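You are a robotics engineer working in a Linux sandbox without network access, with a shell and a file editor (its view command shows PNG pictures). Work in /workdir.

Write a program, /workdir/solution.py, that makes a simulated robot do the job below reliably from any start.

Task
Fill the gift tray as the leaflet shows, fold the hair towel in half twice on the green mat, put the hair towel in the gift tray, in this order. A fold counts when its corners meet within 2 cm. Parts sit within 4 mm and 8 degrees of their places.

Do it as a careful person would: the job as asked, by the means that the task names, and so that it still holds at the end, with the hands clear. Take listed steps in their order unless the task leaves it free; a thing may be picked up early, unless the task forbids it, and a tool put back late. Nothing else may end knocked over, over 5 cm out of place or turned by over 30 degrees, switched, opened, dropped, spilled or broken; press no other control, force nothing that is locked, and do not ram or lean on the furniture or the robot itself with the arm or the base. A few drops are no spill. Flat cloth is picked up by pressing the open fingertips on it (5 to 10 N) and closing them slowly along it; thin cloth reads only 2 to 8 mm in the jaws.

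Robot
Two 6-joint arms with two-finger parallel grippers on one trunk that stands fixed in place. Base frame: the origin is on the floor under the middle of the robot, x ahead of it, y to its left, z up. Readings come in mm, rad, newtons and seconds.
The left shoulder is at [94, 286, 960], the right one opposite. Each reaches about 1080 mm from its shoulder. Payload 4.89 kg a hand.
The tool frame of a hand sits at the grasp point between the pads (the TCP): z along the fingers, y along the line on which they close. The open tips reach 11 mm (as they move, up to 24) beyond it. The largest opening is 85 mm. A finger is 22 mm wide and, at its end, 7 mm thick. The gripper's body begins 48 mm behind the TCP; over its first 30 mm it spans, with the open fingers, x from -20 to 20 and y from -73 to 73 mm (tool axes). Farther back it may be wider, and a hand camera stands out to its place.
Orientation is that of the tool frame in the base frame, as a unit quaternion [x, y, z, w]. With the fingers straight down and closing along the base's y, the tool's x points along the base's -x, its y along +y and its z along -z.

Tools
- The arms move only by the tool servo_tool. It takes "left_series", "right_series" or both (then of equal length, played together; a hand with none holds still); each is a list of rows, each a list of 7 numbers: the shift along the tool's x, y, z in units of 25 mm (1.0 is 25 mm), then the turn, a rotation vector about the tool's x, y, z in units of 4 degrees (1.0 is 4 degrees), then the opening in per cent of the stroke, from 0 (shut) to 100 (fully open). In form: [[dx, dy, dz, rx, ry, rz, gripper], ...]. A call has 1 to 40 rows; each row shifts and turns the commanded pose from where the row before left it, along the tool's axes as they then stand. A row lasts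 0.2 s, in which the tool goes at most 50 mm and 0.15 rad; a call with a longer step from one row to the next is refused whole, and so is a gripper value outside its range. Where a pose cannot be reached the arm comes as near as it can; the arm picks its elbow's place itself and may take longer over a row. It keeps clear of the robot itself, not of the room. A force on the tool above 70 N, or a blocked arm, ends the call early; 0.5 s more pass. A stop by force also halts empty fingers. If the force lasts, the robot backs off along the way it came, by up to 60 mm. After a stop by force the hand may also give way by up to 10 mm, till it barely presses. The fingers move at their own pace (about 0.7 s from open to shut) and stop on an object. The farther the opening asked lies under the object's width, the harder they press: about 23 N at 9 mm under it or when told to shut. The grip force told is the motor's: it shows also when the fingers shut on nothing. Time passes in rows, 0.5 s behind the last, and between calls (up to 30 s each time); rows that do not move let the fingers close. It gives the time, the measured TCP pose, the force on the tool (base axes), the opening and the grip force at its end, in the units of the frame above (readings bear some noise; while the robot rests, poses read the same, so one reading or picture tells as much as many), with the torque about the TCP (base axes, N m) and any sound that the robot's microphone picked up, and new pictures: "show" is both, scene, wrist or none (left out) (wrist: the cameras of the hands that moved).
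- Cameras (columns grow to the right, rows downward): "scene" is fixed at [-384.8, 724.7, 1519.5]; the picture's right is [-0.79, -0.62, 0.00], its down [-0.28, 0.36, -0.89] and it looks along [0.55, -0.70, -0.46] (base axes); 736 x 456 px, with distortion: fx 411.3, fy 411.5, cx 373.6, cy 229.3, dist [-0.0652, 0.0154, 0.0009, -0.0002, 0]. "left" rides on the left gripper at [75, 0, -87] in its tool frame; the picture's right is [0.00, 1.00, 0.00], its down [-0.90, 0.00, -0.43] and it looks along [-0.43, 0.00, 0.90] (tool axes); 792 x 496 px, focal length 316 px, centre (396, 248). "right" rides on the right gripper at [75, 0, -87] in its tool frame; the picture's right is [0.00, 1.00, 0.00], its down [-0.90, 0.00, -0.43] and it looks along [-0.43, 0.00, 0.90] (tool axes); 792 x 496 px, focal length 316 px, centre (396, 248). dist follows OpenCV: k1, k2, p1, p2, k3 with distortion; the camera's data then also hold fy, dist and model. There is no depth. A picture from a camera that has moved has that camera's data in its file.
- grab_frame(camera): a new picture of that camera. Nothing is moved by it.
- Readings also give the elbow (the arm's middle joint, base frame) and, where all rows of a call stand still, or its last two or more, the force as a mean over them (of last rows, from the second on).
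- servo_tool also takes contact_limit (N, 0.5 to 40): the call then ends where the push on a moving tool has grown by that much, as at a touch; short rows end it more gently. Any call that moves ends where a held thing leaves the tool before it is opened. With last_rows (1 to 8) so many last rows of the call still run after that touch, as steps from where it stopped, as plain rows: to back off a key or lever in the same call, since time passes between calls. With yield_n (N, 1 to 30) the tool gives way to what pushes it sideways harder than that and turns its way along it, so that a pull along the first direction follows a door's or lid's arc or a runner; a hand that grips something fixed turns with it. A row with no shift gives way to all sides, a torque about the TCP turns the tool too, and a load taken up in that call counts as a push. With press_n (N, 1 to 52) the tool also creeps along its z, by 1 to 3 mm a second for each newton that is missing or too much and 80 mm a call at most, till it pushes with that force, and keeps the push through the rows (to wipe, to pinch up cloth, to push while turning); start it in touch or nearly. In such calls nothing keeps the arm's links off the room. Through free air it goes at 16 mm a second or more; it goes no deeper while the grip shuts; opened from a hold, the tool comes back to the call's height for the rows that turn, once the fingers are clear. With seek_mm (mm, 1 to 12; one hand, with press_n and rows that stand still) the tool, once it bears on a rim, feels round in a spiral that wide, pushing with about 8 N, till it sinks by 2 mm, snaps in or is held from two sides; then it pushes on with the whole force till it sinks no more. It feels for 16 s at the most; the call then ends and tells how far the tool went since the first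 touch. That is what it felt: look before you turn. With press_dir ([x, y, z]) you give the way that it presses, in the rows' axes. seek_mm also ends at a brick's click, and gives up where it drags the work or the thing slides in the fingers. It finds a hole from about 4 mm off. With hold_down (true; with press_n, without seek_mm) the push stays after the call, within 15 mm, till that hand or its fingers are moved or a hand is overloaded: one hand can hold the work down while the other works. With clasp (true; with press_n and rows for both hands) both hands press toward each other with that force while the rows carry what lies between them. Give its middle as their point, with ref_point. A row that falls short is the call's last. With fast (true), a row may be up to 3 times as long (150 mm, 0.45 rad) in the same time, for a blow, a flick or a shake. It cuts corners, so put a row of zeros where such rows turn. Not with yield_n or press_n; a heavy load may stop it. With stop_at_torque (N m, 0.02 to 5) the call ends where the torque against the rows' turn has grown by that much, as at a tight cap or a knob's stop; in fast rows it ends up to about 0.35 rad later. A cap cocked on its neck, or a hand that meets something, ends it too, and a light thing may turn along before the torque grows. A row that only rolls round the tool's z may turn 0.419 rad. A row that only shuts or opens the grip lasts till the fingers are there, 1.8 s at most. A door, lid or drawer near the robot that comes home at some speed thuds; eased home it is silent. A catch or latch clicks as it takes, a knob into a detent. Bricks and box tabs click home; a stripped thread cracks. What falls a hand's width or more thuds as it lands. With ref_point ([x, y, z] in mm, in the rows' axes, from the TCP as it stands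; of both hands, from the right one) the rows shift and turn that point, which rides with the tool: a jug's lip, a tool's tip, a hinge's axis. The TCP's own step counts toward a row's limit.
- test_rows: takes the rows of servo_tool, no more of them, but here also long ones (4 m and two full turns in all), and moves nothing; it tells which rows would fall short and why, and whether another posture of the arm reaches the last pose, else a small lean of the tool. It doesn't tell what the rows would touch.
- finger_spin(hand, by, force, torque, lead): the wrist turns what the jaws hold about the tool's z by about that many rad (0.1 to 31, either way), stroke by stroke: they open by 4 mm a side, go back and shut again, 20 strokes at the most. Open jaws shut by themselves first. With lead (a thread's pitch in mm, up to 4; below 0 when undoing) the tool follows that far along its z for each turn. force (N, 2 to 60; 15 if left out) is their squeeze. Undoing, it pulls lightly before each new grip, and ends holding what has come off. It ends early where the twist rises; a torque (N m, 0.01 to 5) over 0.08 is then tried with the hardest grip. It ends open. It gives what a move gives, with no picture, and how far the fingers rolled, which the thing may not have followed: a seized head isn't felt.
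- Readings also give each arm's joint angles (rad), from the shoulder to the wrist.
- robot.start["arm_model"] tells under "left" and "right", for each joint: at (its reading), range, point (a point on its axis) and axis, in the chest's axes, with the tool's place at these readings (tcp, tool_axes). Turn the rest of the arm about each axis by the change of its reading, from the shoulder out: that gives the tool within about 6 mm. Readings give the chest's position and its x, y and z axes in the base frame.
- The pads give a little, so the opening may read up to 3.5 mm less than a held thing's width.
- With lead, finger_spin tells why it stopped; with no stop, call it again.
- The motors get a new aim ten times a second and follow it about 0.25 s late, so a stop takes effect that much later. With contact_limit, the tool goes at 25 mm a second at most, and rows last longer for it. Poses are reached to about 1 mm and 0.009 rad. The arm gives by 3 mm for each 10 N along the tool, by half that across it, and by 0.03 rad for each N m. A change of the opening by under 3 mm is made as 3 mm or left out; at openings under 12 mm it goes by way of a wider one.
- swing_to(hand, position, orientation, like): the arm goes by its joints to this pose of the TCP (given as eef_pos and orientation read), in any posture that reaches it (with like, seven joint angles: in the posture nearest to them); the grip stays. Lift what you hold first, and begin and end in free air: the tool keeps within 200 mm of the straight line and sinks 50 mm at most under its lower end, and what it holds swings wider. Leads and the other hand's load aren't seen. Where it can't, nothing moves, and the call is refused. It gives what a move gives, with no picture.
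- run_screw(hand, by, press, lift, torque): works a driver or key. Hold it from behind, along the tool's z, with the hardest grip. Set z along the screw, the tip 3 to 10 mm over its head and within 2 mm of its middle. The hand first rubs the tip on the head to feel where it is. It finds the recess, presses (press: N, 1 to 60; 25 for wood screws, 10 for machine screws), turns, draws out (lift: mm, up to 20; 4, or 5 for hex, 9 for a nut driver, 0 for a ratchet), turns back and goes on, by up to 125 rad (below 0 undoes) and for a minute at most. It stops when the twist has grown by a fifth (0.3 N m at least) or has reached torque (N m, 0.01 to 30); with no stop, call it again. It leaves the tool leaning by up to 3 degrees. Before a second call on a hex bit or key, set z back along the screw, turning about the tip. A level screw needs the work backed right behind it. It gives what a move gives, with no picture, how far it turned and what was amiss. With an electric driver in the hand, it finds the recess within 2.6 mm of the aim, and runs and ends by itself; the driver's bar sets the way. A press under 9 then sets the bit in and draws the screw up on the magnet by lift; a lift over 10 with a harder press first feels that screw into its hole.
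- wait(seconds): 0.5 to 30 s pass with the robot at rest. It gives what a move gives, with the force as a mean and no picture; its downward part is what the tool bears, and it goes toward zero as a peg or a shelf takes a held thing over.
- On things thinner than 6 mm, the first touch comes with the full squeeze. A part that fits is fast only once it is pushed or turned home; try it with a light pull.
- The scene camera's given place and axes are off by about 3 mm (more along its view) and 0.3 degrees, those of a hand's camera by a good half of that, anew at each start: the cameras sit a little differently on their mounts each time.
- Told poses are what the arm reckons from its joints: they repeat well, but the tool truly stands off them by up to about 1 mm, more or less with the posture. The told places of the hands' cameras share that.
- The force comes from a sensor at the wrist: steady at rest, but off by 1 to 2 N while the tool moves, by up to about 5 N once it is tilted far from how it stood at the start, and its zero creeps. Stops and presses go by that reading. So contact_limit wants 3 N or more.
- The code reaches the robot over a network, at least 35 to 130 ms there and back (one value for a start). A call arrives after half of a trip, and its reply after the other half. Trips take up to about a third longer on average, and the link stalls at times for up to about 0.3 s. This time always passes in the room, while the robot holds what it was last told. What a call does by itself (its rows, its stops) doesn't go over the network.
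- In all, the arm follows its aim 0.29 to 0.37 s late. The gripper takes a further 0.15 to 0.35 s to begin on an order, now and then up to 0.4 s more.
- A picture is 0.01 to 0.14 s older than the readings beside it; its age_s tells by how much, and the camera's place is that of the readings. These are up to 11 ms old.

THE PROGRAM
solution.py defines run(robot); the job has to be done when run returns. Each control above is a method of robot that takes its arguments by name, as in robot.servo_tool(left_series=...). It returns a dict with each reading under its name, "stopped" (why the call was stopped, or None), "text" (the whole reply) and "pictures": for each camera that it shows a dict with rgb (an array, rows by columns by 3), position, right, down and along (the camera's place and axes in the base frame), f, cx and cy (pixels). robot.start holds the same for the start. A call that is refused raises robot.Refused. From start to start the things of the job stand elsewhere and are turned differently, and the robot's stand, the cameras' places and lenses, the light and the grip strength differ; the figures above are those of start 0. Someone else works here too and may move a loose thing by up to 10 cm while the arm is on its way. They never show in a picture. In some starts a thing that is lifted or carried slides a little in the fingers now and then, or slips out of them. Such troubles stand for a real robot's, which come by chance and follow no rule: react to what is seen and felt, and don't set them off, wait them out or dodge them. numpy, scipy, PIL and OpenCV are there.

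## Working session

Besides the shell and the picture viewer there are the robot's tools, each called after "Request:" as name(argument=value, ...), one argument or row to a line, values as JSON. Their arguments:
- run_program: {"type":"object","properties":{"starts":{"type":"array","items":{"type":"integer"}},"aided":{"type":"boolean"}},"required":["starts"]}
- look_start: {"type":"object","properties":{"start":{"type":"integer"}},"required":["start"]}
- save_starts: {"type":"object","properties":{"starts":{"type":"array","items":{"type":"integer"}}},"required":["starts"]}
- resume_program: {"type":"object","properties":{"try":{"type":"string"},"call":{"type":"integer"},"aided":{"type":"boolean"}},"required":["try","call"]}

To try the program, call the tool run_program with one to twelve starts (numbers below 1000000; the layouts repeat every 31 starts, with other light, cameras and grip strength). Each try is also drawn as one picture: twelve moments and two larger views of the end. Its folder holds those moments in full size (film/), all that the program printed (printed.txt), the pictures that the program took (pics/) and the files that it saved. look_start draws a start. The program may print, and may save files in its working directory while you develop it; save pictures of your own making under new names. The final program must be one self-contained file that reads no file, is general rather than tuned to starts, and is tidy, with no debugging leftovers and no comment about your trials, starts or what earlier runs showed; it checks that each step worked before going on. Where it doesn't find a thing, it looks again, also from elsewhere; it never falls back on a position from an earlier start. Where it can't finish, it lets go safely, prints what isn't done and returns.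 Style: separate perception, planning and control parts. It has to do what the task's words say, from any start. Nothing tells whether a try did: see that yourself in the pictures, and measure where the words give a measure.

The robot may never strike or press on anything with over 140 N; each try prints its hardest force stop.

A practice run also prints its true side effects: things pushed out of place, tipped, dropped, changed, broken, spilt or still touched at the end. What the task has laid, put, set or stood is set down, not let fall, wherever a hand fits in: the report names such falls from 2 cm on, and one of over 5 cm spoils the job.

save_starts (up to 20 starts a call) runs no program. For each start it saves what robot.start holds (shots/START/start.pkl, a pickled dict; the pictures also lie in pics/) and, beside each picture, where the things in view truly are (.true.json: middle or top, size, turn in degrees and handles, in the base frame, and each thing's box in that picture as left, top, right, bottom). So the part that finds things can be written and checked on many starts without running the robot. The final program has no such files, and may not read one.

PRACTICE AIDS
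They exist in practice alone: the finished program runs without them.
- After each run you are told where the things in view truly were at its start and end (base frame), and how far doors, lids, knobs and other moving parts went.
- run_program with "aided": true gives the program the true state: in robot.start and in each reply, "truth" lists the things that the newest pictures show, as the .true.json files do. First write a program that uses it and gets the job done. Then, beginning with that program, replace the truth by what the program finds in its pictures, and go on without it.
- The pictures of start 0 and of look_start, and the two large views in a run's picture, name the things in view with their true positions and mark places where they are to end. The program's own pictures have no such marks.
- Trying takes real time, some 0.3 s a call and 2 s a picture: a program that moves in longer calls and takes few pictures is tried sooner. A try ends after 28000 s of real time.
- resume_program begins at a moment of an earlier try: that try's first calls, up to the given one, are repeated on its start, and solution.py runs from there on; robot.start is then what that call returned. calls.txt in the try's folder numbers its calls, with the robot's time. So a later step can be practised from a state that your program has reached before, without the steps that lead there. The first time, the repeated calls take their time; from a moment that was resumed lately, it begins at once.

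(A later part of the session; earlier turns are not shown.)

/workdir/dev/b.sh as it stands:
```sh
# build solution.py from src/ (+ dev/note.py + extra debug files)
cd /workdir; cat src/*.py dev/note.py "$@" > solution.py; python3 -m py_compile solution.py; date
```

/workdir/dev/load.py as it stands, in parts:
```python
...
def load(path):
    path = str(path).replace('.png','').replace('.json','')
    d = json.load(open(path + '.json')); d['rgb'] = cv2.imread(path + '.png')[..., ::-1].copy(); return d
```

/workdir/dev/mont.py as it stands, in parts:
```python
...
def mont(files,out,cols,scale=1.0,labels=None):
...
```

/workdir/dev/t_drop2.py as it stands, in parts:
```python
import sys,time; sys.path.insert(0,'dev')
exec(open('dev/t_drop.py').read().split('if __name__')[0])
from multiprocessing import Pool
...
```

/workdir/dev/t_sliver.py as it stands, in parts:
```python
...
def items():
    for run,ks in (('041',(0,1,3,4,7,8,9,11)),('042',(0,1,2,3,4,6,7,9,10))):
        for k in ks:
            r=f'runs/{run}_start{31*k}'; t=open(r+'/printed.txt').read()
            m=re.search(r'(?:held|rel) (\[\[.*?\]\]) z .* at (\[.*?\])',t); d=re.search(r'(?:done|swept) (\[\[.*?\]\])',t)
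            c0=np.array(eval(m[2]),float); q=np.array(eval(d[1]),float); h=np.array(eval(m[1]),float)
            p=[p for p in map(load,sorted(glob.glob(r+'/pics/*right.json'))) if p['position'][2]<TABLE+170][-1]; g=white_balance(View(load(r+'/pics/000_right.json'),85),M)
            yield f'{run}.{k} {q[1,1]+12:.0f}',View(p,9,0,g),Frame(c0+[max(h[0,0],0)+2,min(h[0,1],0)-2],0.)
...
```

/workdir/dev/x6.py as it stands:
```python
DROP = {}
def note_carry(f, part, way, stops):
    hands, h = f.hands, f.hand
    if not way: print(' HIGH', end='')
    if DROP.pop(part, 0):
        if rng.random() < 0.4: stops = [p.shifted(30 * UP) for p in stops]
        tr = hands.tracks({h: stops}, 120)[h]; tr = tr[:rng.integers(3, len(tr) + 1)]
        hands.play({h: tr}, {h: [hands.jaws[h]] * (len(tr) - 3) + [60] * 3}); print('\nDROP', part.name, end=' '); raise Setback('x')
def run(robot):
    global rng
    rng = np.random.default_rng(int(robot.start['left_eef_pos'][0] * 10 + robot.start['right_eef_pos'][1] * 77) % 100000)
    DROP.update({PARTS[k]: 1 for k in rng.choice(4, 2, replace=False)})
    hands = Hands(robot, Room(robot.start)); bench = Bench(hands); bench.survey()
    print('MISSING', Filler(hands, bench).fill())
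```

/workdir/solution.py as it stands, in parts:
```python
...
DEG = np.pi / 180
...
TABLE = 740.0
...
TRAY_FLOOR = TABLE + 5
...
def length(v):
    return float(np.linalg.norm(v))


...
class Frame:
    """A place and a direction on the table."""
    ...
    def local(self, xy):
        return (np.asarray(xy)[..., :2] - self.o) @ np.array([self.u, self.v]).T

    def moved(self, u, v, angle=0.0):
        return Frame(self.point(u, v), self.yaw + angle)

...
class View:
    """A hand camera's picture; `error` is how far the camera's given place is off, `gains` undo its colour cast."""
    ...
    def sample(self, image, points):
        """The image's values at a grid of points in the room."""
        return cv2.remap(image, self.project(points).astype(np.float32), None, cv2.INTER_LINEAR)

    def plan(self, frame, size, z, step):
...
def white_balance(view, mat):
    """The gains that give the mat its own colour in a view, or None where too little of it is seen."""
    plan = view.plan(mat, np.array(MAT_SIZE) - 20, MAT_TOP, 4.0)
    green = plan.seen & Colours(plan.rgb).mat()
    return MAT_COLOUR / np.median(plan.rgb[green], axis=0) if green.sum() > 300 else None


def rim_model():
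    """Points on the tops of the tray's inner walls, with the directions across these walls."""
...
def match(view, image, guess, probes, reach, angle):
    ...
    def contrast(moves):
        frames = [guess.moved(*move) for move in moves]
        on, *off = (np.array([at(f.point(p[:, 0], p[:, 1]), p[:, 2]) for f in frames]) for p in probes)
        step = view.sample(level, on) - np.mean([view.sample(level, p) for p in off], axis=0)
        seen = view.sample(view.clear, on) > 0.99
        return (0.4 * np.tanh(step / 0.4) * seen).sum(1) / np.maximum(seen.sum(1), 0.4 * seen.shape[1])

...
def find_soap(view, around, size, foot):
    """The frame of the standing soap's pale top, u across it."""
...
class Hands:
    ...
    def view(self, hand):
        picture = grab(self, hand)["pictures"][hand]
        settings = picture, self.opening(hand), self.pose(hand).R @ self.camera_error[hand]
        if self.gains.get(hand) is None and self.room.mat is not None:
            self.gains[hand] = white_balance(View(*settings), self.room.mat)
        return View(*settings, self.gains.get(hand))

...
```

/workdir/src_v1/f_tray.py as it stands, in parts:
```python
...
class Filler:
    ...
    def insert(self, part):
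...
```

Request:
run_program(
  starts=[706],
  aided=true,
)

```text
start 706: the program ran to its end; ended at 174 s after 114 calls; force stops 0; side effects: none; picture: runs/046_start706/film.png
truly, at the start (base frame, mm): mini shampoo middle [320.0, -67.0, 782.0], turned 47.0 degrees; mini conditioner middle [429.0, -54.0, 782.0], turned -29.0 degrees; mini shower gel middle [505.0, -71.0, 782.0], turned -100.0 degrees; wrapped soap middle [563.0, -78.0, 760.0], turned -4.0 degrees; hair towel middle [949.0, 51.0, 765.0], its own corners [[957.0, 43.0, 745.0], [1040.0, 167.0, 747.0], [870.0, 121.0, 746.0], [828.0, -71.0, 745.0]], 30% lying open; green mat top [855.0, 75.0, 742.0], turned 0.0 degrees; gift tray top [465.0, 164.0, 745.0], turned -90.0 degrees; gift leaflet middle [675.0, 425.0, 873.0], turned 5.0 degrees; gift tray middle [465.0, 130.0, 757.0], turned -90.0 degrees
truly, at the end (base frame, mm): mini shampoo middle [367.0, 31.0, 787.0], turned 47.0 degrees; mini conditioner middle [426.0, 32.0, 787.0], turned -37.0 degrees; mini shower gel middle [484.0, 32.0, 787.0], turned -101.0 degrees; wrapped soap middle [556.0, 31.0, 765.0], turned -90.0 degrees; hair towel middle [949.0, 51.0, 765.0], its own corners [[957.0, 43.0, 745.0], [1040.0, 167.0, 747.0], [870.0, 121.0, 746.0], [828.0, -71.0, 745.0]], 30% lying open; green mat top [855.0, 75.0, 742.0], turned 0.0 degrees; gift tray top [465.0, 164.0, 745.0], turned -90.0 degrees; gift tray middle [465.0, 130.0, 757.0], turned -90.0 degrees; gift leaflet middle [675.0, 425.0, 873.0], turned 5.0 degrees
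<0.36,0.44><0.47,0.57><0.26,0.36> sham [-0.4, 0.5]<0.16,0.35>
DROP conditioner Trying again: x
<0.37,0.47><0.48,0.60><0.34,0.42> fallen 0.28 0 [-163.0, 38.0] near 0 ([-1, 2, -1], 0)
<0.25,0.40> cond [-0.1, -0.2]<0.38,0.46>
DROP shower gel Trying again: x
<0.70,0.53><0.53,0.57> fallen 0.39 0 [-182.0, -36.0] near 1 ([-1, 1, -1], 1)
<0.35,0.46> show [-0.5, -0.2] soap [-0.4, 3.2]<0.76,0.56><0.69,0.52>MISSING []
```

```bash
cd /workdir && ls runs | tail -3 && grep -n "ringed\[peak\]" src/b_see.py
```

```text
045_start706
045_start707
046_start706
189:    note(f'<{score[peak]:.2f},{ringed[peak]:.2f}>' * bool(ringed[peak] < 0.6), end='')
```

```bash
cd /workdir && sed -i "/ringed\[peak\] < 0.6/d" src/b_see.py && sed -i 's/if rng.random() < 0.4: stops = \[p.shifted(30 \* UP)/if rng.random() < 0.6: stops = [p.shifted(45 * UP)/; s/rng.integers(3, len(tr) + 1)/rng.integers(max(3, len(tr) \/\/ 2), len(tr) + 1)/' dev/x6.py && bash dev/b.sh dev/x6.py
```

```text
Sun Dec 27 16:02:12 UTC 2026
```

Request:
run_program(
  starts=[708,709,710,711,713,714,716,733],
  aided=true,
)

```text
start 708: the program ran to its end; ended at 238 s after 161 calls; force stops 0; side effects: none; picture: runs/047_start708/film.png
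truly, at the start (base frame, mm): mini shampoo middle [706.0, 497.0, 782.0], turned 98.0 degrees; mini conditioner middle [673.0, 441.0, 782.0], turned 179.0 degrees; mini shower gel middle [709.0, 376.0, 782.0], turned 44.0 degrees; wrapped soap middle [687.0, 274.0, 760.0], turned -74.0 degrees; hair towel middle [846.0, -87.0, 764.0], its own corners [[841.0, -95.0, 745.0], [960.0, -169.0, 746.0], [936.0, 8.0, 745.0], [718.0, 41.0, 747.0]], 33% lying open; green mat top [825.0, -5.0, 742.0], turned -90.0 degrees; gift tray top [914.0, 385.0, 745.0], turned 180.0 degrees; gift tray middle [880.0, 385.0, 757.0], turned 180.0 degrees
truly, at the end (base frame, mm): mini shampoo middle [782.0, 483.0, 787.0], turned 98.0 degrees; mini conditioner middle [781.0, 425.0, 787.0], turned 179.0 degrees; mini shower gel middle [781.0, 368.0, 787.0], turned 42.0 degrees; wrapped soap middle [781.0, 296.0, 765.0], turned 0.0 degrees; hair towel middle [846.0, -87.0, 764.0], its own corners [[841.0, -95.0, 745.0], [960.0, -169.0, 746.0], [936.0, 8.0, 745.0], [718.0, 41.0, 747.0]], 33% lying open; green mat top [825.0, -5.0, 742.0], turned -90.0 degrees; gift tray top [914.0, 385.0, 745.0], turned 180.0 degrees; gift tray middle [880.0, 385.0, 757.0], turned 180.0 degrees; red mailer left front ear middle [706.0, -478.0, 741.0], turned to -0.0 degrees (shut 90.0, open 0.0); red mailer front wall middle [705.0, -585.0, 741.0], turned to 0.0 degrees (shut 90.0, open 0.0)
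truly, parts that move: red mailer left front ear turns from 90 (shut) to 0 (open) degrees: -0 at the start, -0 to -0 on the way, -0 at the end; red mailer front wall turns from 90 (shut) to 0 (open) degrees: 0 at the start, 0 to 0 on the way, 0 at the end
 sham [0.1, -0.1]
DROP conditioner Trying again: x
 fallen 0.35 0 [-198.0, 55.0] near 2 ([-1, -1, 0], 0)
 cond [-0.9, 0.2]
DROP shower gel Trying again: x
 fallen 0.39 0 [-171.0, -7.0] near 1 ([-1, -1, 1], 2)
 show [0.2, 0.2] soap [-0.5, -5.6]Trying again: the soap does not sit in its place
 fallen 0.94 0 [-99.0, -89.0] near 6 ([-1, -2, -3], 0)
STUCK soap 17.5
 STOP fill:1332>persist:1341>put_in:1404>set_down:1453 stopped in row 2 (left hand): it sank and bears again, or is held from {'l': ([781, 292, 792], [0.0, -0.0, 2.0]), 'r': ([481, -460, 1081], [0.0, -1.0, 0.0])}
 soap [-0.2, 8.0]Trying again: the soap does not sit in its place
 fallen 0.95 0 [-98.0, -89.0] near 6 ([-1, 0, -3], 0)
 soap [0.4, 2.4]MISSING []

start 709: the program ran to its end; ended at 270 s after 177 calls; force stops 0; side effects: none; picture: runs/047_start709/film.png
truly, at the start (base frame, mm): mini shampoo middle [649.0, 377.0, 782.0], turned -126.0 degrees; mini conditioner middle [650.0, 318.0, 782.0], turned 177.0 degrees; mini shower gel middle [635.0, 217.0, 782.0], turned -80.0 degrees; wrapped soap middle [632.0, 141.0, 760.0], turned -168.0 degrees; hair towel middle [780.0, -262.0, 764.0], its own corners [[773.0, -268.0, 746.0], [893.0, -351.0, 746.0], [853.0, -134.0, 745.0], [658.0, -138.0, 745.0]], 34% lying open; green mat top [775.0, -155.0, 742.0], turned -90.0 degrees; gift tray top [864.0, 235.0, 745.0], turned 180.0 degrees; gift tray middle [830.0, 235.0, 757.0], turned 180.0 degrees
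truly, at the end (base frame, mm): mini shampoo middle [738.0, 333.0, 787.0], turned -125.0 degrees; mini conditioner middle [739.0, 276.0, 787.0], turned 177.0 degrees; mini shower gel middle [739.0, 217.0, 787.0], turned -23.0 degrees; wrapped soap middle [739.0, 146.0, 765.0], turned -180.0 degrees; hair towel middle [780.0, -262.0, 764.0], its own corners [[773.0, -268.0, 746.0], [893.0, -351.0, 746.0], [853.0, -134.0, 745.0], [658.0, -138.0, 745.0]], 34% lying open; green mat top [775.0, -155.0, 742.0], turned -90.0 degrees; gift tray top [870.0, 236.0, 745.0], turned -180.0 degrees; gift tray middle [836.0, 236.0, 757.0], turned -180.0 degrees; gift leaflet middle [1124.0, 49.0, 873.0], turned -84.0 degrees; red mailer left front ear middle [656.0, -628.0, 741.0], turned to -0.0 degrees (shut 90.0, open 0.0); red mailer left inner wall middle [733.0, -561.0, 741.0], turned to -0.0 degrees (shut 90.0, open 0.0); red mailer left wall top middle [733.0, -590.0, 741.0], turned to -0.0 degrees (shut 90.0, open 0.0)
truly, parts that move: red mailer left front ear turns from 90 (shut) to 0 (open) degrees: -0 at the start, -0 to -0 on the way, -0 at the end; red mailer left inner wall turns from 90 (shut) to 0 (open) degrees: -0 at the start, -0 to -0 on the way, -0 at the end; red mailer left wall top turns from 90 (shut) to 0 (open) degrees: -0 at the start, -0 to -0 on the way, -0 at the end
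 sham [0.5, 0.2] cond [0.5, 0.9]
DROP shower gel Trying again: x
 fallen 0.84 90 [-216.0, -25.0] near 28 ([1, 0, 1], 92)
Trying again: no way to get there
 fallen 0.40 0 [35.0, -0.0] near 2 ([3, 0, -1], 5)
 show [0.8, -0.2]
DROP soap Trying again: x
 fallen 0.85 0 [-199.0, -94.0] near 3 ([0, 0, 2], 0)
Trying again: the soap is not in the jaws
 fallen 0.86 0 [-168.0, -25.0] near 1 ([1, 0, 2], 0)
Trying again: the fingers met something above the soap
 fallen 0.87 0 [-173.0, -25.0] near 1 ([1, 0, 2], 0)
 soap [0.6, 2.3]MISSING []

start 710: the program ran to its end; ended at 697 s after 322 calls; force stops 0; side effects: wk gel on the floor; picture: runs/047_start710/film.png
truly, at the start (base frame, mm): mini shampoo middle [688.0, 602.0, 782.0], turned -22.0 degrees; mini conditioner middle [694.0, 546.0, 782.0], turned -84.0 degrees; mini shower gel middle [698.0, 449.0, 782.0], turned -9.0 degrees; wrapped soap middle [680.0, 381.0, 760.0], turned -148.0 degrees; hair towel middle [825.0, -13.0, 765.0], its own corners [[812.0, -43.0, 745.0], [932.0, -115.0, 749.0], [907.0, 42.0, 745.0], [717.0, 118.0, 747.0]], 31% lying open; green mat top [825.0, 95.0, 742.0], turned -90.0 degrees; gift tray top [914.0, 485.0, 745.0], turned 180.0 degrees; gift tray middle [880.0, 485.0, 757.0], turned 180.0 degrees
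truly, at the end (base frame, mm): mini shampoo middle [782.0, 583.0, 787.0], turned -22.0 degrees; mini conditioner middle [782.0, 525.0, 787.0], turned -77.0 degrees; mini shower gel middle [677.0, 450.0, 16.0], turned -87.0 degrees; wrapped soap middle [783.0, 396.0, 765.0], turned -180.0 degrees; hair towel middle [825.0, -13.0, 765.0], its own corners [[812.0, -43.0, 745.0], [932.0, -115.0, 749.0], [907.0, 42.0, 745.0], [717.0, 118.0, 747.0]], 31% lying open; green mat top [825.0, 95.0, 742.0], turned -90.0 degrees; gift tray middle [880.0, 485.0, 757.0], turned -180.0 degrees; red mailer front wall middle [705.0, -485.0, 741.0], turned to 0.0 degrees (shut 90.0, open 0.0); red mailer left front ear middle [706.0, -378.0, 741.0], turned to -0.0 degrees (shut 90.0, open 0.0); red mailer right front ear middle [706.0, -592.0, 741.0], turned to -0.0 degrees (shut 90.0, open 0.0)
truly, parts that move: red mailer front wall turns from 90 (shut) to 0 (open) degrees: 0 at the start, 0 to 0 on the way, 0 at the end; red mailer left front ear turns from 90 (shut) to 0 (open) degrees: -0 at the start, -0 to -0 on the way, -0 at the end; red mailer right front ear turns from 90 (shut) to 0 (open) degrees: -0 at the start, -0 to -0 on the way, -0 at the end; red mailer left inner wall turns from 90 (shut) to 0 (open) degrees: -0 at the start, -0 to -0 on the way, -0 at the end; red mailer left wall top turns from 90 (shut) to 0 (open) degrees: -0 at the start, -0 to -0 on the way, -0 at the end; red mailer left outer wall turns from 90 (shut) to 0 (open) degrees: -0 at the start, -0 to -0 on the way, -0 at the end; red mailer left back ear turns from 90 (shut) to 0 (open) degrees: 0 at the start, 0 to 0 on the way, 0 at the end
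 sham [0.2, 0.2]
DROP conditioner Trying again: x
 fallen 0.38 0 [-183.0, 61.0] near 1 ([-1, 1, -1], 0)
 cond [-0.1, 0.2]
DROP shower gel Trying again: x
Trying again: the shower gel is not to be seen
Trying again: the shower gel is not to be seen
Trying again: the shower gel is not to be seen
Trying again: the shower gel is not to be seen
Trying again: the shower gel is not to be seen
Trying again: the shower gel is not to be seen
 soap [0.4, 1.3] fallen -0.27 90 [-203.0, -36.0] near 125 None
Trying again: the shower gel is not to be seen
 fallen -0.23 90 [-204.0, -36.0] near 125 None
Trying again: the shower gel is not to be seen
 fallen -0.25 90 [-204.0, -35.0] near 125 None
Trying again: the shower gel is not to be seen
 fallen -0.22 90 [-203.0, -37.0] near 125 None
Trying again: the shower gel is not to be seen
 fallen -0.24 90 [-204.0, -35.0] near 125 None
Trying again: the shower gel is not to be seen
 fallen -0.26 90 [-204.0, -35.0] near 124 None
Trying again: the shower gel is not to be seen
 fallen -0.24 90 [-203.0, -37.0] near 125 None
Trying again: the shower gel is not to be seen
MISSING [Part(name='shower gel', hue=208.0, seat=-18.0, width=32.0, height=84.0, grip=60.0)]

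start 711: the program ran to its end; ended at 582 s after 296 calls; force stops 0; side effects: wk shampoo on the floor; picture: runs/047_start711/film.png
truly, at the start (base frame, mm): mini shampoo middle [631.0, 353.0, 782.0], turned -150.0 degrees; mini conditioner middle [627.0, 290.0, 782.0], turned -92.0 degrees; mini shower gel middle [634.0, 220.0, 782.0], turned 81.0 degrees; wrapped soap middle [623.0, 154.0, 760.0], turned 173.0 degrees; hair towel middle [794.0, -205.0, 764.0], its own corners [[784.0, -218.0, 745.0], [879.0, -323.0, 747.0], [900.0, -117.0, 745.0], [714.0, -59.0, 746.0]], 34% lying open; green mat top [775.0, -155.0, 742.0], turned -90.0 degrees; gift tray top [864.0, 235.0, 745.0], turned 180.0 degrees; gift tray middle [830.0, 235.0, 757.0], turned 180.0 degrees
truly, at the end (base frame, mm): mini shampoo middle [621.0, 523.0, 16.0], turned -19.0 degrees; mini conditioner middle [733.0, 274.0, 787.0], turned -93.0 degrees; mini shower gel middle [732.0, 216.0, 787.0], turned 81.0 degrees; wrapped soap middle [732.0, 145.0, 765.0], turned 179.0 degrees; hair towel middle [794.0, -205.0, 764.0], its own corners [[784.0, -218.0, 745.0], [879.0, -323.0, 747.0], [900.0, -117.0, 745.0], [714.0, -59.0, 746.0]], 34% lying open; green mat top [775.0, -155.0, 742.0], turned -90.0 degrees; gift tray top [864.0, 235.0, 745.0], turned 180.0 degrees; gift tray middle [830.0, 235.0, 757.0], turned 180.0 degrees; gift leaflet middle [1150.0, 121.0, 873.0], turned -88.0 degrees; red mailer left front ear middle [656.0, -628.0, 741.0], turned to -0.0 degrees (shut 90.0, open 0.0); red mailer left inner wall middle [733.0, -561.0, 741.0], turned to -0.0 degrees (shut 90.0, open 0.0); red mailer left wall top middle [733.0, -590.0, 741.0], turned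 to -0.0 degrees (shut 90.0, open 0.0)
truly, parts that move: red mailer left front ear turns from 90 (shut) to 0 (open) degrees: -0 at the start, -0 to -0 on the way, -0 at the end; red mailer left inner wall turns from 90 (shut) to 0 (open) degrees: -0 at the start, -0 to -0 on the way, -0 at the end; red mailer left wall top turns from 90 (shut) to 0 (open) degrees: -0 at the start, -0 to -0 on the way, -0 at the end; red mailer left outer wall turns from 90 (shut) to 0 (open) degrees: -0 at the start, -0 to -0 on the way, -0 at the end; red mailer left lid wing turns from 90 (shut) to 0 (open) degrees: 0 at the start, 0 to 0 on the way, 0 at the end; red mailer left back ear turns from 90 (shut) to 0 (open) degrees: 0 at the start, 0 to 0 on the way, 0 at the end

DROP shampoo Trying again: x
Trying again: the shampoo is not to be seen
Trying again: the shampoo is not to be seen
Trying again: the shampoo is not to be seen
Trying again: the shampoo is not to be seen
Trying again: the shampoo is not to be seen
Trying again: the shampoo is not to be seen

DROP conditioner Trying again: x
 fallen 0.34 0 [-165.0, 49.0] near 1 ([0, 0, -1], 0)
 cond [0.5, -0.1] show [0.1, -0.3] soap [-0.7, 2.6]Trying again: the shampoo is not to be seen
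Trying again: the shampoo is not to be seen
Trying again: the shampoo is not to be seen
Trying again: the shampoo is not to be seen
Trying again: the shampoo is not to be seen
Trying again: the shampoo is not to be seen
Trying again: the shampoo is not to be seen
MISSING [Part(name='shampoo', hue=120.0, seat=98.0, width=32.0, height=84.0, grip=60.0)]

start 713: the program ran to its end; ended at 571 s after 294 calls; force stops 0; side effects: wk shampoo on the floor; picture: runs/047_start713/film.png
truly, at the start (base frame, mm): mini shampoo middle [654.0, 365.0, 782.0], turned 115.0 degrees; mini conditioner middle [629.0, 277.0, 782.0], turned 74.0 degrees; mini shower gel middle [655.0, 218.0, 782.0], turned -85.0 degrees; wrapped soap middle [635.0, 143.0, 760.0], turned 158.0 degrees; hair towel middle [795.0, -185.0, 762.0], its own corners [[793.0, -189.0, 746.0], [919.0, -281.0, 749.0], [865.0, -75.0, 745.0], [678.0, -76.0, 745.0]], 38% lying open; green mat top [775.0, -155.0, 742.0], turned -90.0 degrees; gift tray top [864.0, 235.0, 745.0], turned 180.0 degrees; gift tray middle [830.0, 235.0, 757.0], turned 180.0 degrees
truly, at the end (base frame, mm): mini shampoo middle [666.0, 521.0, 42.0], turned 108.0 degrees; mini conditioner middle [733.0, 275.0, 787.0], turned 75.0 degrees; mini shower gel middle [733.0, 217.0, 787.0], turned -84.0 degrees; wrapped soap middle [733.0, 144.0, 765.0], turned -179.0 degrees; hair towel middle [795.0, -185.0, 762.0], its own corners [[793.0, -189.0, 746.0], [919.0, -281.0, 749.0], [865.0, -75.0, 745.0], [678.0, -76.0, 745.0]], 38% lying open; green mat top [775.0, -155.0, 742.0], turned -90.0 degrees; gift tray top [864.0, 235.0, 745.0], turned -180.0 degrees; gift tray middle [830.0, 235.0, 757.0],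 turned -180.0 degrees; red mailer left front ear middle [656.0, -628.0, 741.0], turned to -0.0 degrees (shut 90.0, open 0.0); red mailer left inner wall middle [733.0, -561.0, 741.0], turned to -0.0 degrees (shut 90.0, open 0.0); gift leaflet middle [1113.0, -10.0, 873.0], turned -89.0 degrees; red mailer left wall top middle [733.0, -590.0, 741.0], turned to -0.0 degrees (shut 90.0, open 0.0)
truly, parts that move: red mailer left front ear turns from 90 (shut) to 0 (open) degrees: -0 at the start, -0 to -0 on the way, -0 at the end; red mailer left inner wall turns from 90 (shut) to 0 (open) degrees: -0 at the start, -0 to -0 on the way, -0 at the end; red mailer left wall top turns from 90 (shut) to 0 (open) degrees: -0 at the start, -0 to -0 on the way, -0 at the end; red mailer left outer wall turns from 90 (shut) to 0 (open) degrees: -0 at the start, -0 to -0 on the way, -0 at the end; red mailer left lid wing turns from 90 (shut) to 0 (open) degrees: 0 at the start, 0 to 0 on the way, 0 at the end; red mailer left back ear turns from 90 (shut) to 0 (open) degrees: 0 at the start, 0 to 0 on the way, 0 at the end

DROP shampoo Trying again: x
Trying again: the shampoo is not to be seen
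Trying again: the shampoo is not to be seen
Trying again: the shampoo is not to be seen
Trying again: the shampoo is not to be seen
Trying again: the shampoo is not to be seen
Trying again: the shampoo is not to be seen
 cond [0.5, 0.2] show [0.5, 0.2]
DROP soap Trying again: x
 fallen 0.84 0 [-175.0, -79.0] near 3 ([1, 0, 2], 0)
 soap [1.1, 3.6]Trying again: the shampoo is not to be seen
Trying again: the shampoo is not to be seen
Trying again: the shampoo is not to be seen
Trying again: the shampoo is not to be seen
Trying again: the shampoo is not to be seen
Trying again: the shampoo is not to be seen
Trying again: the shampoo is not to be seen
MISSING [Part(name='shampoo', hue=120.0, seat=98.0, width=32.0, height=84.0, grip=60.0)]

start 714: the program ran to its end; ended at 351 s after 259 calls; force stops 0; side effects: none; picture: runs/047_start714/film.png
truly, at the start (base frame, mm): mini shampoo middle [714.0, 299.0, 782.0], turned 91.0 degrees; mini conditioner middle [701.0, 216.0, 782.0], turned -80.0 degrees; mini shower gel middle [664.0, 279.0, 782.0], turned -3.0 degrees; wrapped soap middle [698.0, 83.0, 760.0], turned -158.0 degrees; hair towel middle [853.0, -282.0, 763.0], its own corners [[838.0, -298.0, 745.0], [966.0, -384.0, 747.0], [918.0, -146.0, 745.0], [731.0, -172.0, 745.0]], 34% lying open; green mat top [825.0, -205.0, 742.0], turned -90.0 degrees; gift tray top [914.0, 185.0, 745.0], turned 180.0 degrees
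truly, at the end (base frame, mm): mini shampoo middle [861.0, 221.0, 773.0], turned 80.0 degrees; mini conditioner middle [785.0, 225.0, 787.0], turned -78.0 degrees; mini shower gel middle [787.0, 168.0, 787.0], turned 0.0 degrees; wrapped soap middle [786.0, 95.0, 765.0], turned -179.0 degrees; hair towel middle [853.0, -282.0, 763.0], its own corners [[838.0, -298.0, 745.0], [966.0, -384.0, 747.0], [918.0, -146.0, 745.0], [731.0, -172.0, 745.0]], 34% lying open; green mat top [825.0, -205.0, 742.0], turned -90.0 degrees; gift tray top [917.0, 188.0, 745.0], turned -179.0 degrees; gift tray middle [883.0, 187.0, 757.0], turned -179.0 degrees
Trying again: the fingers met something above the shampoo
 fallen 0.22 0 [-169.0, 116.0] near 3 ([2, 8, 39], 15)

DROP shampoo Trying again: x
 fallen 0.47 72 [-24.0, 35.0] near 39 ([2, 0, -1], 94)
Trying again: the shampoo lies out of reach
 fallen 0.47 72 [-24.0, 35.0] near 39 ([2, 0, 0], 94)
Trying again: the shampoo lies out of reach
 fallen 0.47 72 [-25.0, 36.0] near 39 ([3, -1, 0], 91)
Trying again: the shampoo lies out of reach
 fallen 0.48 72 [-24.0, 36.0] near 40 ([3, -1, 0], 89)
Trying again: the shampoo lies out of reach
 fallen 0.47 72 [-24.0, 35.0] near 40 ([2, -1, -1], 94)
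Trying again: the shampoo lies out of reach
 HIGH cond [0.8, 1.6] show [0.7, 0.7]
DROP soap Trying again: x
 fallen 0.88 0 [-166.0, -98.0] near 5 ([0, -2, 2], 0)
Trying again: the fingers met something above the soap
 fallen 0.87 0 [-171.0, -97.0] near 6 ([1, -2, 2], 0)
 soap [0.6, 4.5]Trying again: the soap does not sit in its place
 fallen 0.93 0 [-100.0, -89.0] near 7 ([0, 0, -3], 0)
 soap [-0.2, -2.8] fallen 0.47 71 [-24.0, 36.0] near 40 ([2, -1, -1], 93)
Trying again: the shampoo lies out of reach
 fallen 0.47 71 [-24.0, 36.0] near 40 ([4, -2, 0], 89)
Trying again: the shampoo lies out of reach
 fallen 0.47 71 [-24.0, 35.0] near 40 ([4, -2, 0], 89)
Trying again: the shampoo lies out of reach
 fallen 0.48 71 [-24.0, 36.0] near 40 ([3, -1, 0], 89)
Trying again: the shampoo lies out of reach
 fallen 0.48 71 [-24.0, 36.0] near 40 ([3, -1, -1], 91)
Trying again: the shampoo lies out of reach
 fallen 0.48 71 [-24.0, 36.0] near 40 ([2, -1, -2], 93)
Trying again: the shampoo lies out of reach
 fallen 0.47 71 [-24.0, 36.0] near 40 ([2, -1, -2], 93)
Trying again: the shampoo lies out of reach
MISSING [Part(name='shampoo', hue=120.0, seat=98.0, width=32.0, height=84.0, grip=60.0)]

start 716: the program ran to its end; ended at 346 s after 251 calls; force stops 1, the hardest at 91 N; side effects: none; picture: runs/047_start716/film.png
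truly, at the start (base frame, mm): mini shampoo middle [336.0, 19.0, 782.0], turned -123.0 degrees; mini conditioner middle [392.0, 36.0, 782.0], turned -1.0 degrees; mini shower gel middle [477.0, 52.0, 782.0], turned 20.0 degrees; wrapped soap middle [572.0, 35.0, 760.0], turned -25.0 degrees; hair towel middle [873.0, 176.0, 766.0], its own corners [[882.0, 167.0, 745.0], [936.0, 310.0, 752.0], [815.0, 239.0, 781.0], [762.0, 43.0, 745.0]], 30% lying open; gift tray top [465.0, 264.0, 745.0], turned -90.0 degrees; gift leaflet middle [732.0, 515.0, 873.0], turned 11.0 degrees; gift tray middle [465.0, 230.0, 757.0], turned -90.0 degrees
truly, at the end (base frame, mm): mini shampoo middle [368.0, 133.0, 787.0], turned 99.0 degrees; mini conditioner middle [438.0, 50.0, 756.0], turned 1.0 degrees; mini shower gel middle [483.0, 133.0, 787.0], turned 19.0 degrees; wrapped soap middle [555.0, 133.0, 765.0], turned -90.0 degrees; hair towel middle [873.0, 176.0, 766.0], its own corners [[882.0, 167.0, 745.0], [936.0, 310.0, 752.0], [815.0, 239.0, 781.0], [762.0, 43.0, 745.0]], 30% lying open; green mat top [855.0, 175.0, 742.0], turned 0.0 degrees; gift tray top [465.0, 264.0, 745.0], turned -90.0 degrees; gift tray middle [465.0, 230.0, 757.0], turned -90.0 degrees

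DROP shampoo Trying again: x
 fallen 0.84 90 [-207.0, 110.0] near 22 ([1, -4, 1], 87)
 STOP persist:1340>stand_up:1496>travel:1212><genexpr>:1212 stopped in row 15 (right hand): the force on the tool passed its limit {'l': ([480, 460, 1080], [1.0, 0.0, 0.0]), 'r': ([358, 19, 840], [2.0, 1.0, -1.0])}
Trying again: stopped in row 15 (right hand): the force on the tool passed its limit at 91 N (the readings are from after the stop); the commanded pose is now the measured one
 fallen 0.90 90 [-211.0, 170.0] near 22 ([0, -3, 1], 87)
Trying again: no way to get there
 fallen 0.35 0 [37.0, 1.0] near 2 ([0, -3, 4], 2)
 sham [1.1, -0.2]Trying again: the conditioner has moved
Trying again: the conditioner has moved
Trying again: the conditioner has moved
Trying again: the conditioner has moved
Trying again: the conditioner has moved
Trying again: the conditioner has moved
Trying again: the conditioner has moved
 show [1.2, -0.5] soap [0.4, 3.4]Trying again: the conditioner has moved
Trying again: the conditioner has moved
Trying again: the conditioner has moved
Trying again: the conditioner has moved
Trying again: the conditioner has moved
Trying again: the conditioner has moved
Trying again: the conditioner has moved
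MISSING [Part(name='conditioner', hue=285.0, seat=40.0, width=32.0, height=84.0, grip=60.0)]

start 733: the program ran to its end; ended at 190 s after 120 calls; force stops 0; side effects: none; picture: runs/047_start733/film.png
truly, at the start (base frame, mm): mini shampoo middle [406.0, -67.0, 782.0], turned 59.0 degrees; mini conditioner middle [504.0, -161.0, 782.0], turned -127.0 degrees; mini shower gel middle [465.0, -96.0, 782.0], turned -148.0 degrees; wrapped soap middle [433.0, -138.0, 760.0], turned 39.0 degrees; hair towel middle [828.0, -282.0, 761.0], its own corners [[833.0, -297.0, 745.0], [980.0, -240.0, 747.0], [751.0, -161.0, 745.0], [660.0, -291.0, 745.0]], 36% lying open; green mat top [799.0, -269.0, 742.0], turned -45.0 degrees; gift tray top [586.0, 70.0, 745.0], turned -135.0 degrees; gift tray middle [562.0, 46.0, 757.0], turned -135.0 degrees
truly, at the end (base frame, mm): mini shampoo middle [423.0, 48.0, 787.0], turned 29.0 degrees; mini conditioner middle [466.0, 6.0, 787.0], turned -127.0 degrees; mini shower gel middle [506.0, -36.0, 787.0], turned -147.0 degrees; wrapped soap middle [557.0, -86.0, 765.0], turned 44.0 degrees; hair towel middle [828.0, -282.0, 761.0], its own corners [[833.0, -297.0, 745.0], [980.0, -240.0, 747.0], [751.0, -161.0, 745.0], [660.0, -291.0, 745.0]], 36% lying open; green mat top [799.0, -269.0, 742.0], turned -45.0 degrees; gift tray top [586.0, 71.0, 745.0], turned -135.0 degrees; gift tray middle [562.0, 47.0, 757.0], turned -135.0 degrees; gift leaflet middle [944.0, 92.0, 873.0], turned -49.0 degrees

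DROP shampoo Trying again: x
 fallen 0.79 74 [-90.0, 71.0] near 29 ([1, 0, -2], 80)
 sham [0.1, 0.9] cond [1.1, -0.1]
DROP shower gel Trying again: x
 fallen 0.44 0 [-161.0, -33.0] near 1 ([0, -1, -1], 1)
 show [0.5, -0.1] soap [0.6, 3.9]MISSING []
```

```bash
cd /workdir && cat dev/load.py && cat > dev/t_soap.py <<'EOF'
import sys,glob; sys.path.insert(0,'dev')
exec(open('solution.py').read())
from load import load; from mont import mont
ims=[];L=[]
S={'708':(781,296,0,(825,-5,0)),'714':(786,95,0,(825,-205,0)),'733':(557,-86,44,(799,-269,45)),'713':(733,144,1,(775,-155,0)),'716':(555,133,90,(855,175,90))}
for s,(x,y,a,m) in S.items():
    fs=[f for f in sorted(glob.glob(f'runs/047_start{s}/pics/*.json')) if 'scene' not in f]; n=0
    for f in fs[::-1]:
        p=load(f)
        if length(np.array(p['position'][:2])-[x,y])<8 and abs(p['position'][2]-995)<5:
            h='left' if 'left' in f else 'right'; g=white_balance(View(load(f'runs/047_start{s}/pics/000_{h}.json'),85),Frame(np.array(m[:2],float),m[2]*DEG))
            v=View(p,40,0,g); F=Frame(np.array([x,y],float),a*DEG); r=find_soap(v,F,(120,120),TRAY_FLOOR)
            if r is None: continue
            P=v.plan(F,(70,90),785,0.3); ims.append(np.clip(P.rgb*P.seen[...,None],0,255).astype(np.uint8)[::-1,::-1,::-1].copy()); L.append(f'{s} {F.local(r.o).round(1)}'); n+=1
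            if n==2: break
mont(ims,'view/a.png',4,1,L); print(L)
EOF
rm -f view/a.png; python3 dev/t_soap.py
```

```text
import json, cv2, numpy as np
def load(path):
    path = str(path).replace('.png','').replace('.json','')
    d = json.load(open(path + '.json')); d['rgb'] = cv2.imread(path + '.png')[..., ::-1].copy(); return d
['708 [0.4 0.6]', '708 [ 0.2 -3.4]', '714 [ 0.4 -3.9]', '714 [2.4 1.1]', '733 [ 0. -3.]', '713 [2.4 1.1]', '716 [-1.3 -0.6]']
```

View /workdir/view/a.png

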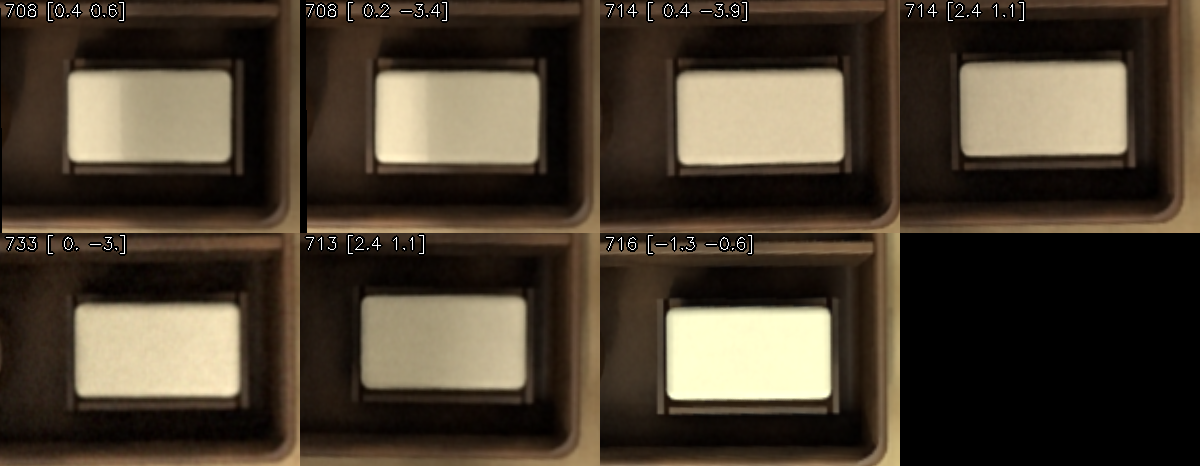

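```bash
cd /workdir && cat > dev/t_rim2.py <<'EOF'
import sys,glob; sys.path.insert(0,'dev')
src=open('solution.py').read(); A={'__name__':'a'}; B={'__name__':'b'}
import types
for n,D,s in (('a',A,src),('b',B,src.replace("np.mean([view.sample(level, p) for p in off]","np.max([view.sample(level, p) for p in off]"))):
    m=types.ModuleType(n); sys.modules[n]=m; exec(s,m.__dict__); D.update(m.__dict__)
globals().update({k:v for k,v in A.items() if k[:2]!='__'})
from load import load
S={'708':(825,-5,0),'733':(799,-269,45),'713':(775,-155,0),'710':(825,95,0),'711':(775,-155,0)}
for s,m in S.items():
    M=Frame(np.array(m[:2],float),m[2]*DEG); T=M.moved(55,390); out=[]; last=None
    for f in sorted(glob.glob(f'runs/047_start{s}/pics/*.json')):
        if 'scene' in f: continue
        p=load(f); q=T.local(np.array(p['position'])); z=p['position'][2]-TABLE
        if abs(q[0]+100)<15 and (abs(z-255)<3 or abs(z-340)<3) and (round(q[1]/9),round(z/9))!=last:
            last=round(q[1]/9),round(z/9); v=View(p,40); P,X=rim_model(); r=[]
            for D in (A,B):
                t,sc=D['match'](v,v.rgb[...,0],T.moved(2,-2),(P,P-2.8*X,P+2.8*X),6 if z<300 else 18,(2.4 if z<300 else 7)*DEG); r+=[*T.local(t.o),sc]
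            out.append(f"{'H' if z>300 else round(q[1])}:{r[0]-r[3]:.0f},{r[1]-r[4]:.0f}|{r[3]:.0f},{r[4]:.0f}|{r[2]*100:.0f},{r[5]*100:.0f}")
    print(s,' '.join(out[:6]+['..']+out[-7:]))
EOF
python3 dev/t_rim2.py
```

```text
708 H:0,0|-1,-1|37,31 -2:0,0|0,-2|37,33 97:0,-0|1,0|37,33 37:0,0|1,-0|38,33 H:0,0|-1,-1|34,27 37:0,-0|0,-2|32,27 .. -92:1,-0|0,0|30,25 H:-1,19|-1,-20|20,0 -92:-1,-1|2,5|15,2 -97:-0,-2|1,5|15,3 H:0,0|-2,-3|21,3 -93:1,-11|1,5|18,1 H:-0,20|-1,-21|20,2
733 H:0,0|3,-2|35,30 -3:0,-0|2,0|37,33 96:0,-0|1,-2|37,33 H:0,0|3,-2|30,24 96:0,-0|1,-2|37,33 40:0,0|2,-3|37,32 .. 40:0,0|2,-3|37,32 -17:-0,1|2,-3|37,31 H:0,0|4,-2|29,20 -18:0,0|2,-3|37,32 -91:0,-0|2,-2|31,27 H:-0,-1|3,-2|22,6 H:-0,-0|3,-2|23,6
713 H:0,0|1,2|36,31 3:0,0|1,-1|37,34 100:0,0|4,1|36,32 H:0,0|0,2|35,31 41:0,0|3,2|37,31 -17:0,0|3,1|37,32 .. 41:0,0|3,2|37,31 -17:0,0|3,1|37,32 -89:0,0|3,2|29,24 H:0,0|0,2|27,17 -89:0,-0|3,1|29,25 H:-0,-1|1,2|24,12 H:-0,-1|1,2|24,11
710 H:0,0|-0,0|37,32 1:0,-0|1,1|38,33 98:0,-0|0,1|38,34 40:0,0|0,1|38,34 H:0,0|0,1|35,30 41:0,0|0,-0|33,27 .. 40:0,0|0,1|38,34 H:0,0|0,1|35,30 41:0,0|0,-0|33,27 -18:0,1|1,-0|28,21 H:0,0|0,0|33,25 -89:0,0|1,0|36,30 H:0,0|0,0|26,19
711 H:0,0|0,-2|33,27 -2:0,0|2,-1|36,31 96:0,0|-1,-0|35,30 H:0,0|1,-2|33,26 40:0,0|2,-2|37,33 H:0,0|0,-2|33,26 .. H:0,0|1,-2|33,26 40:0,0|2,-2|37,33 H:0,0|0,-2|33,26 39:0,0|-1,-0|35,26 -20:0,0|-0,-0|34,28 -90:0,0|0,-1|29,22 H:-0,-0|0,-2|22,7
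```

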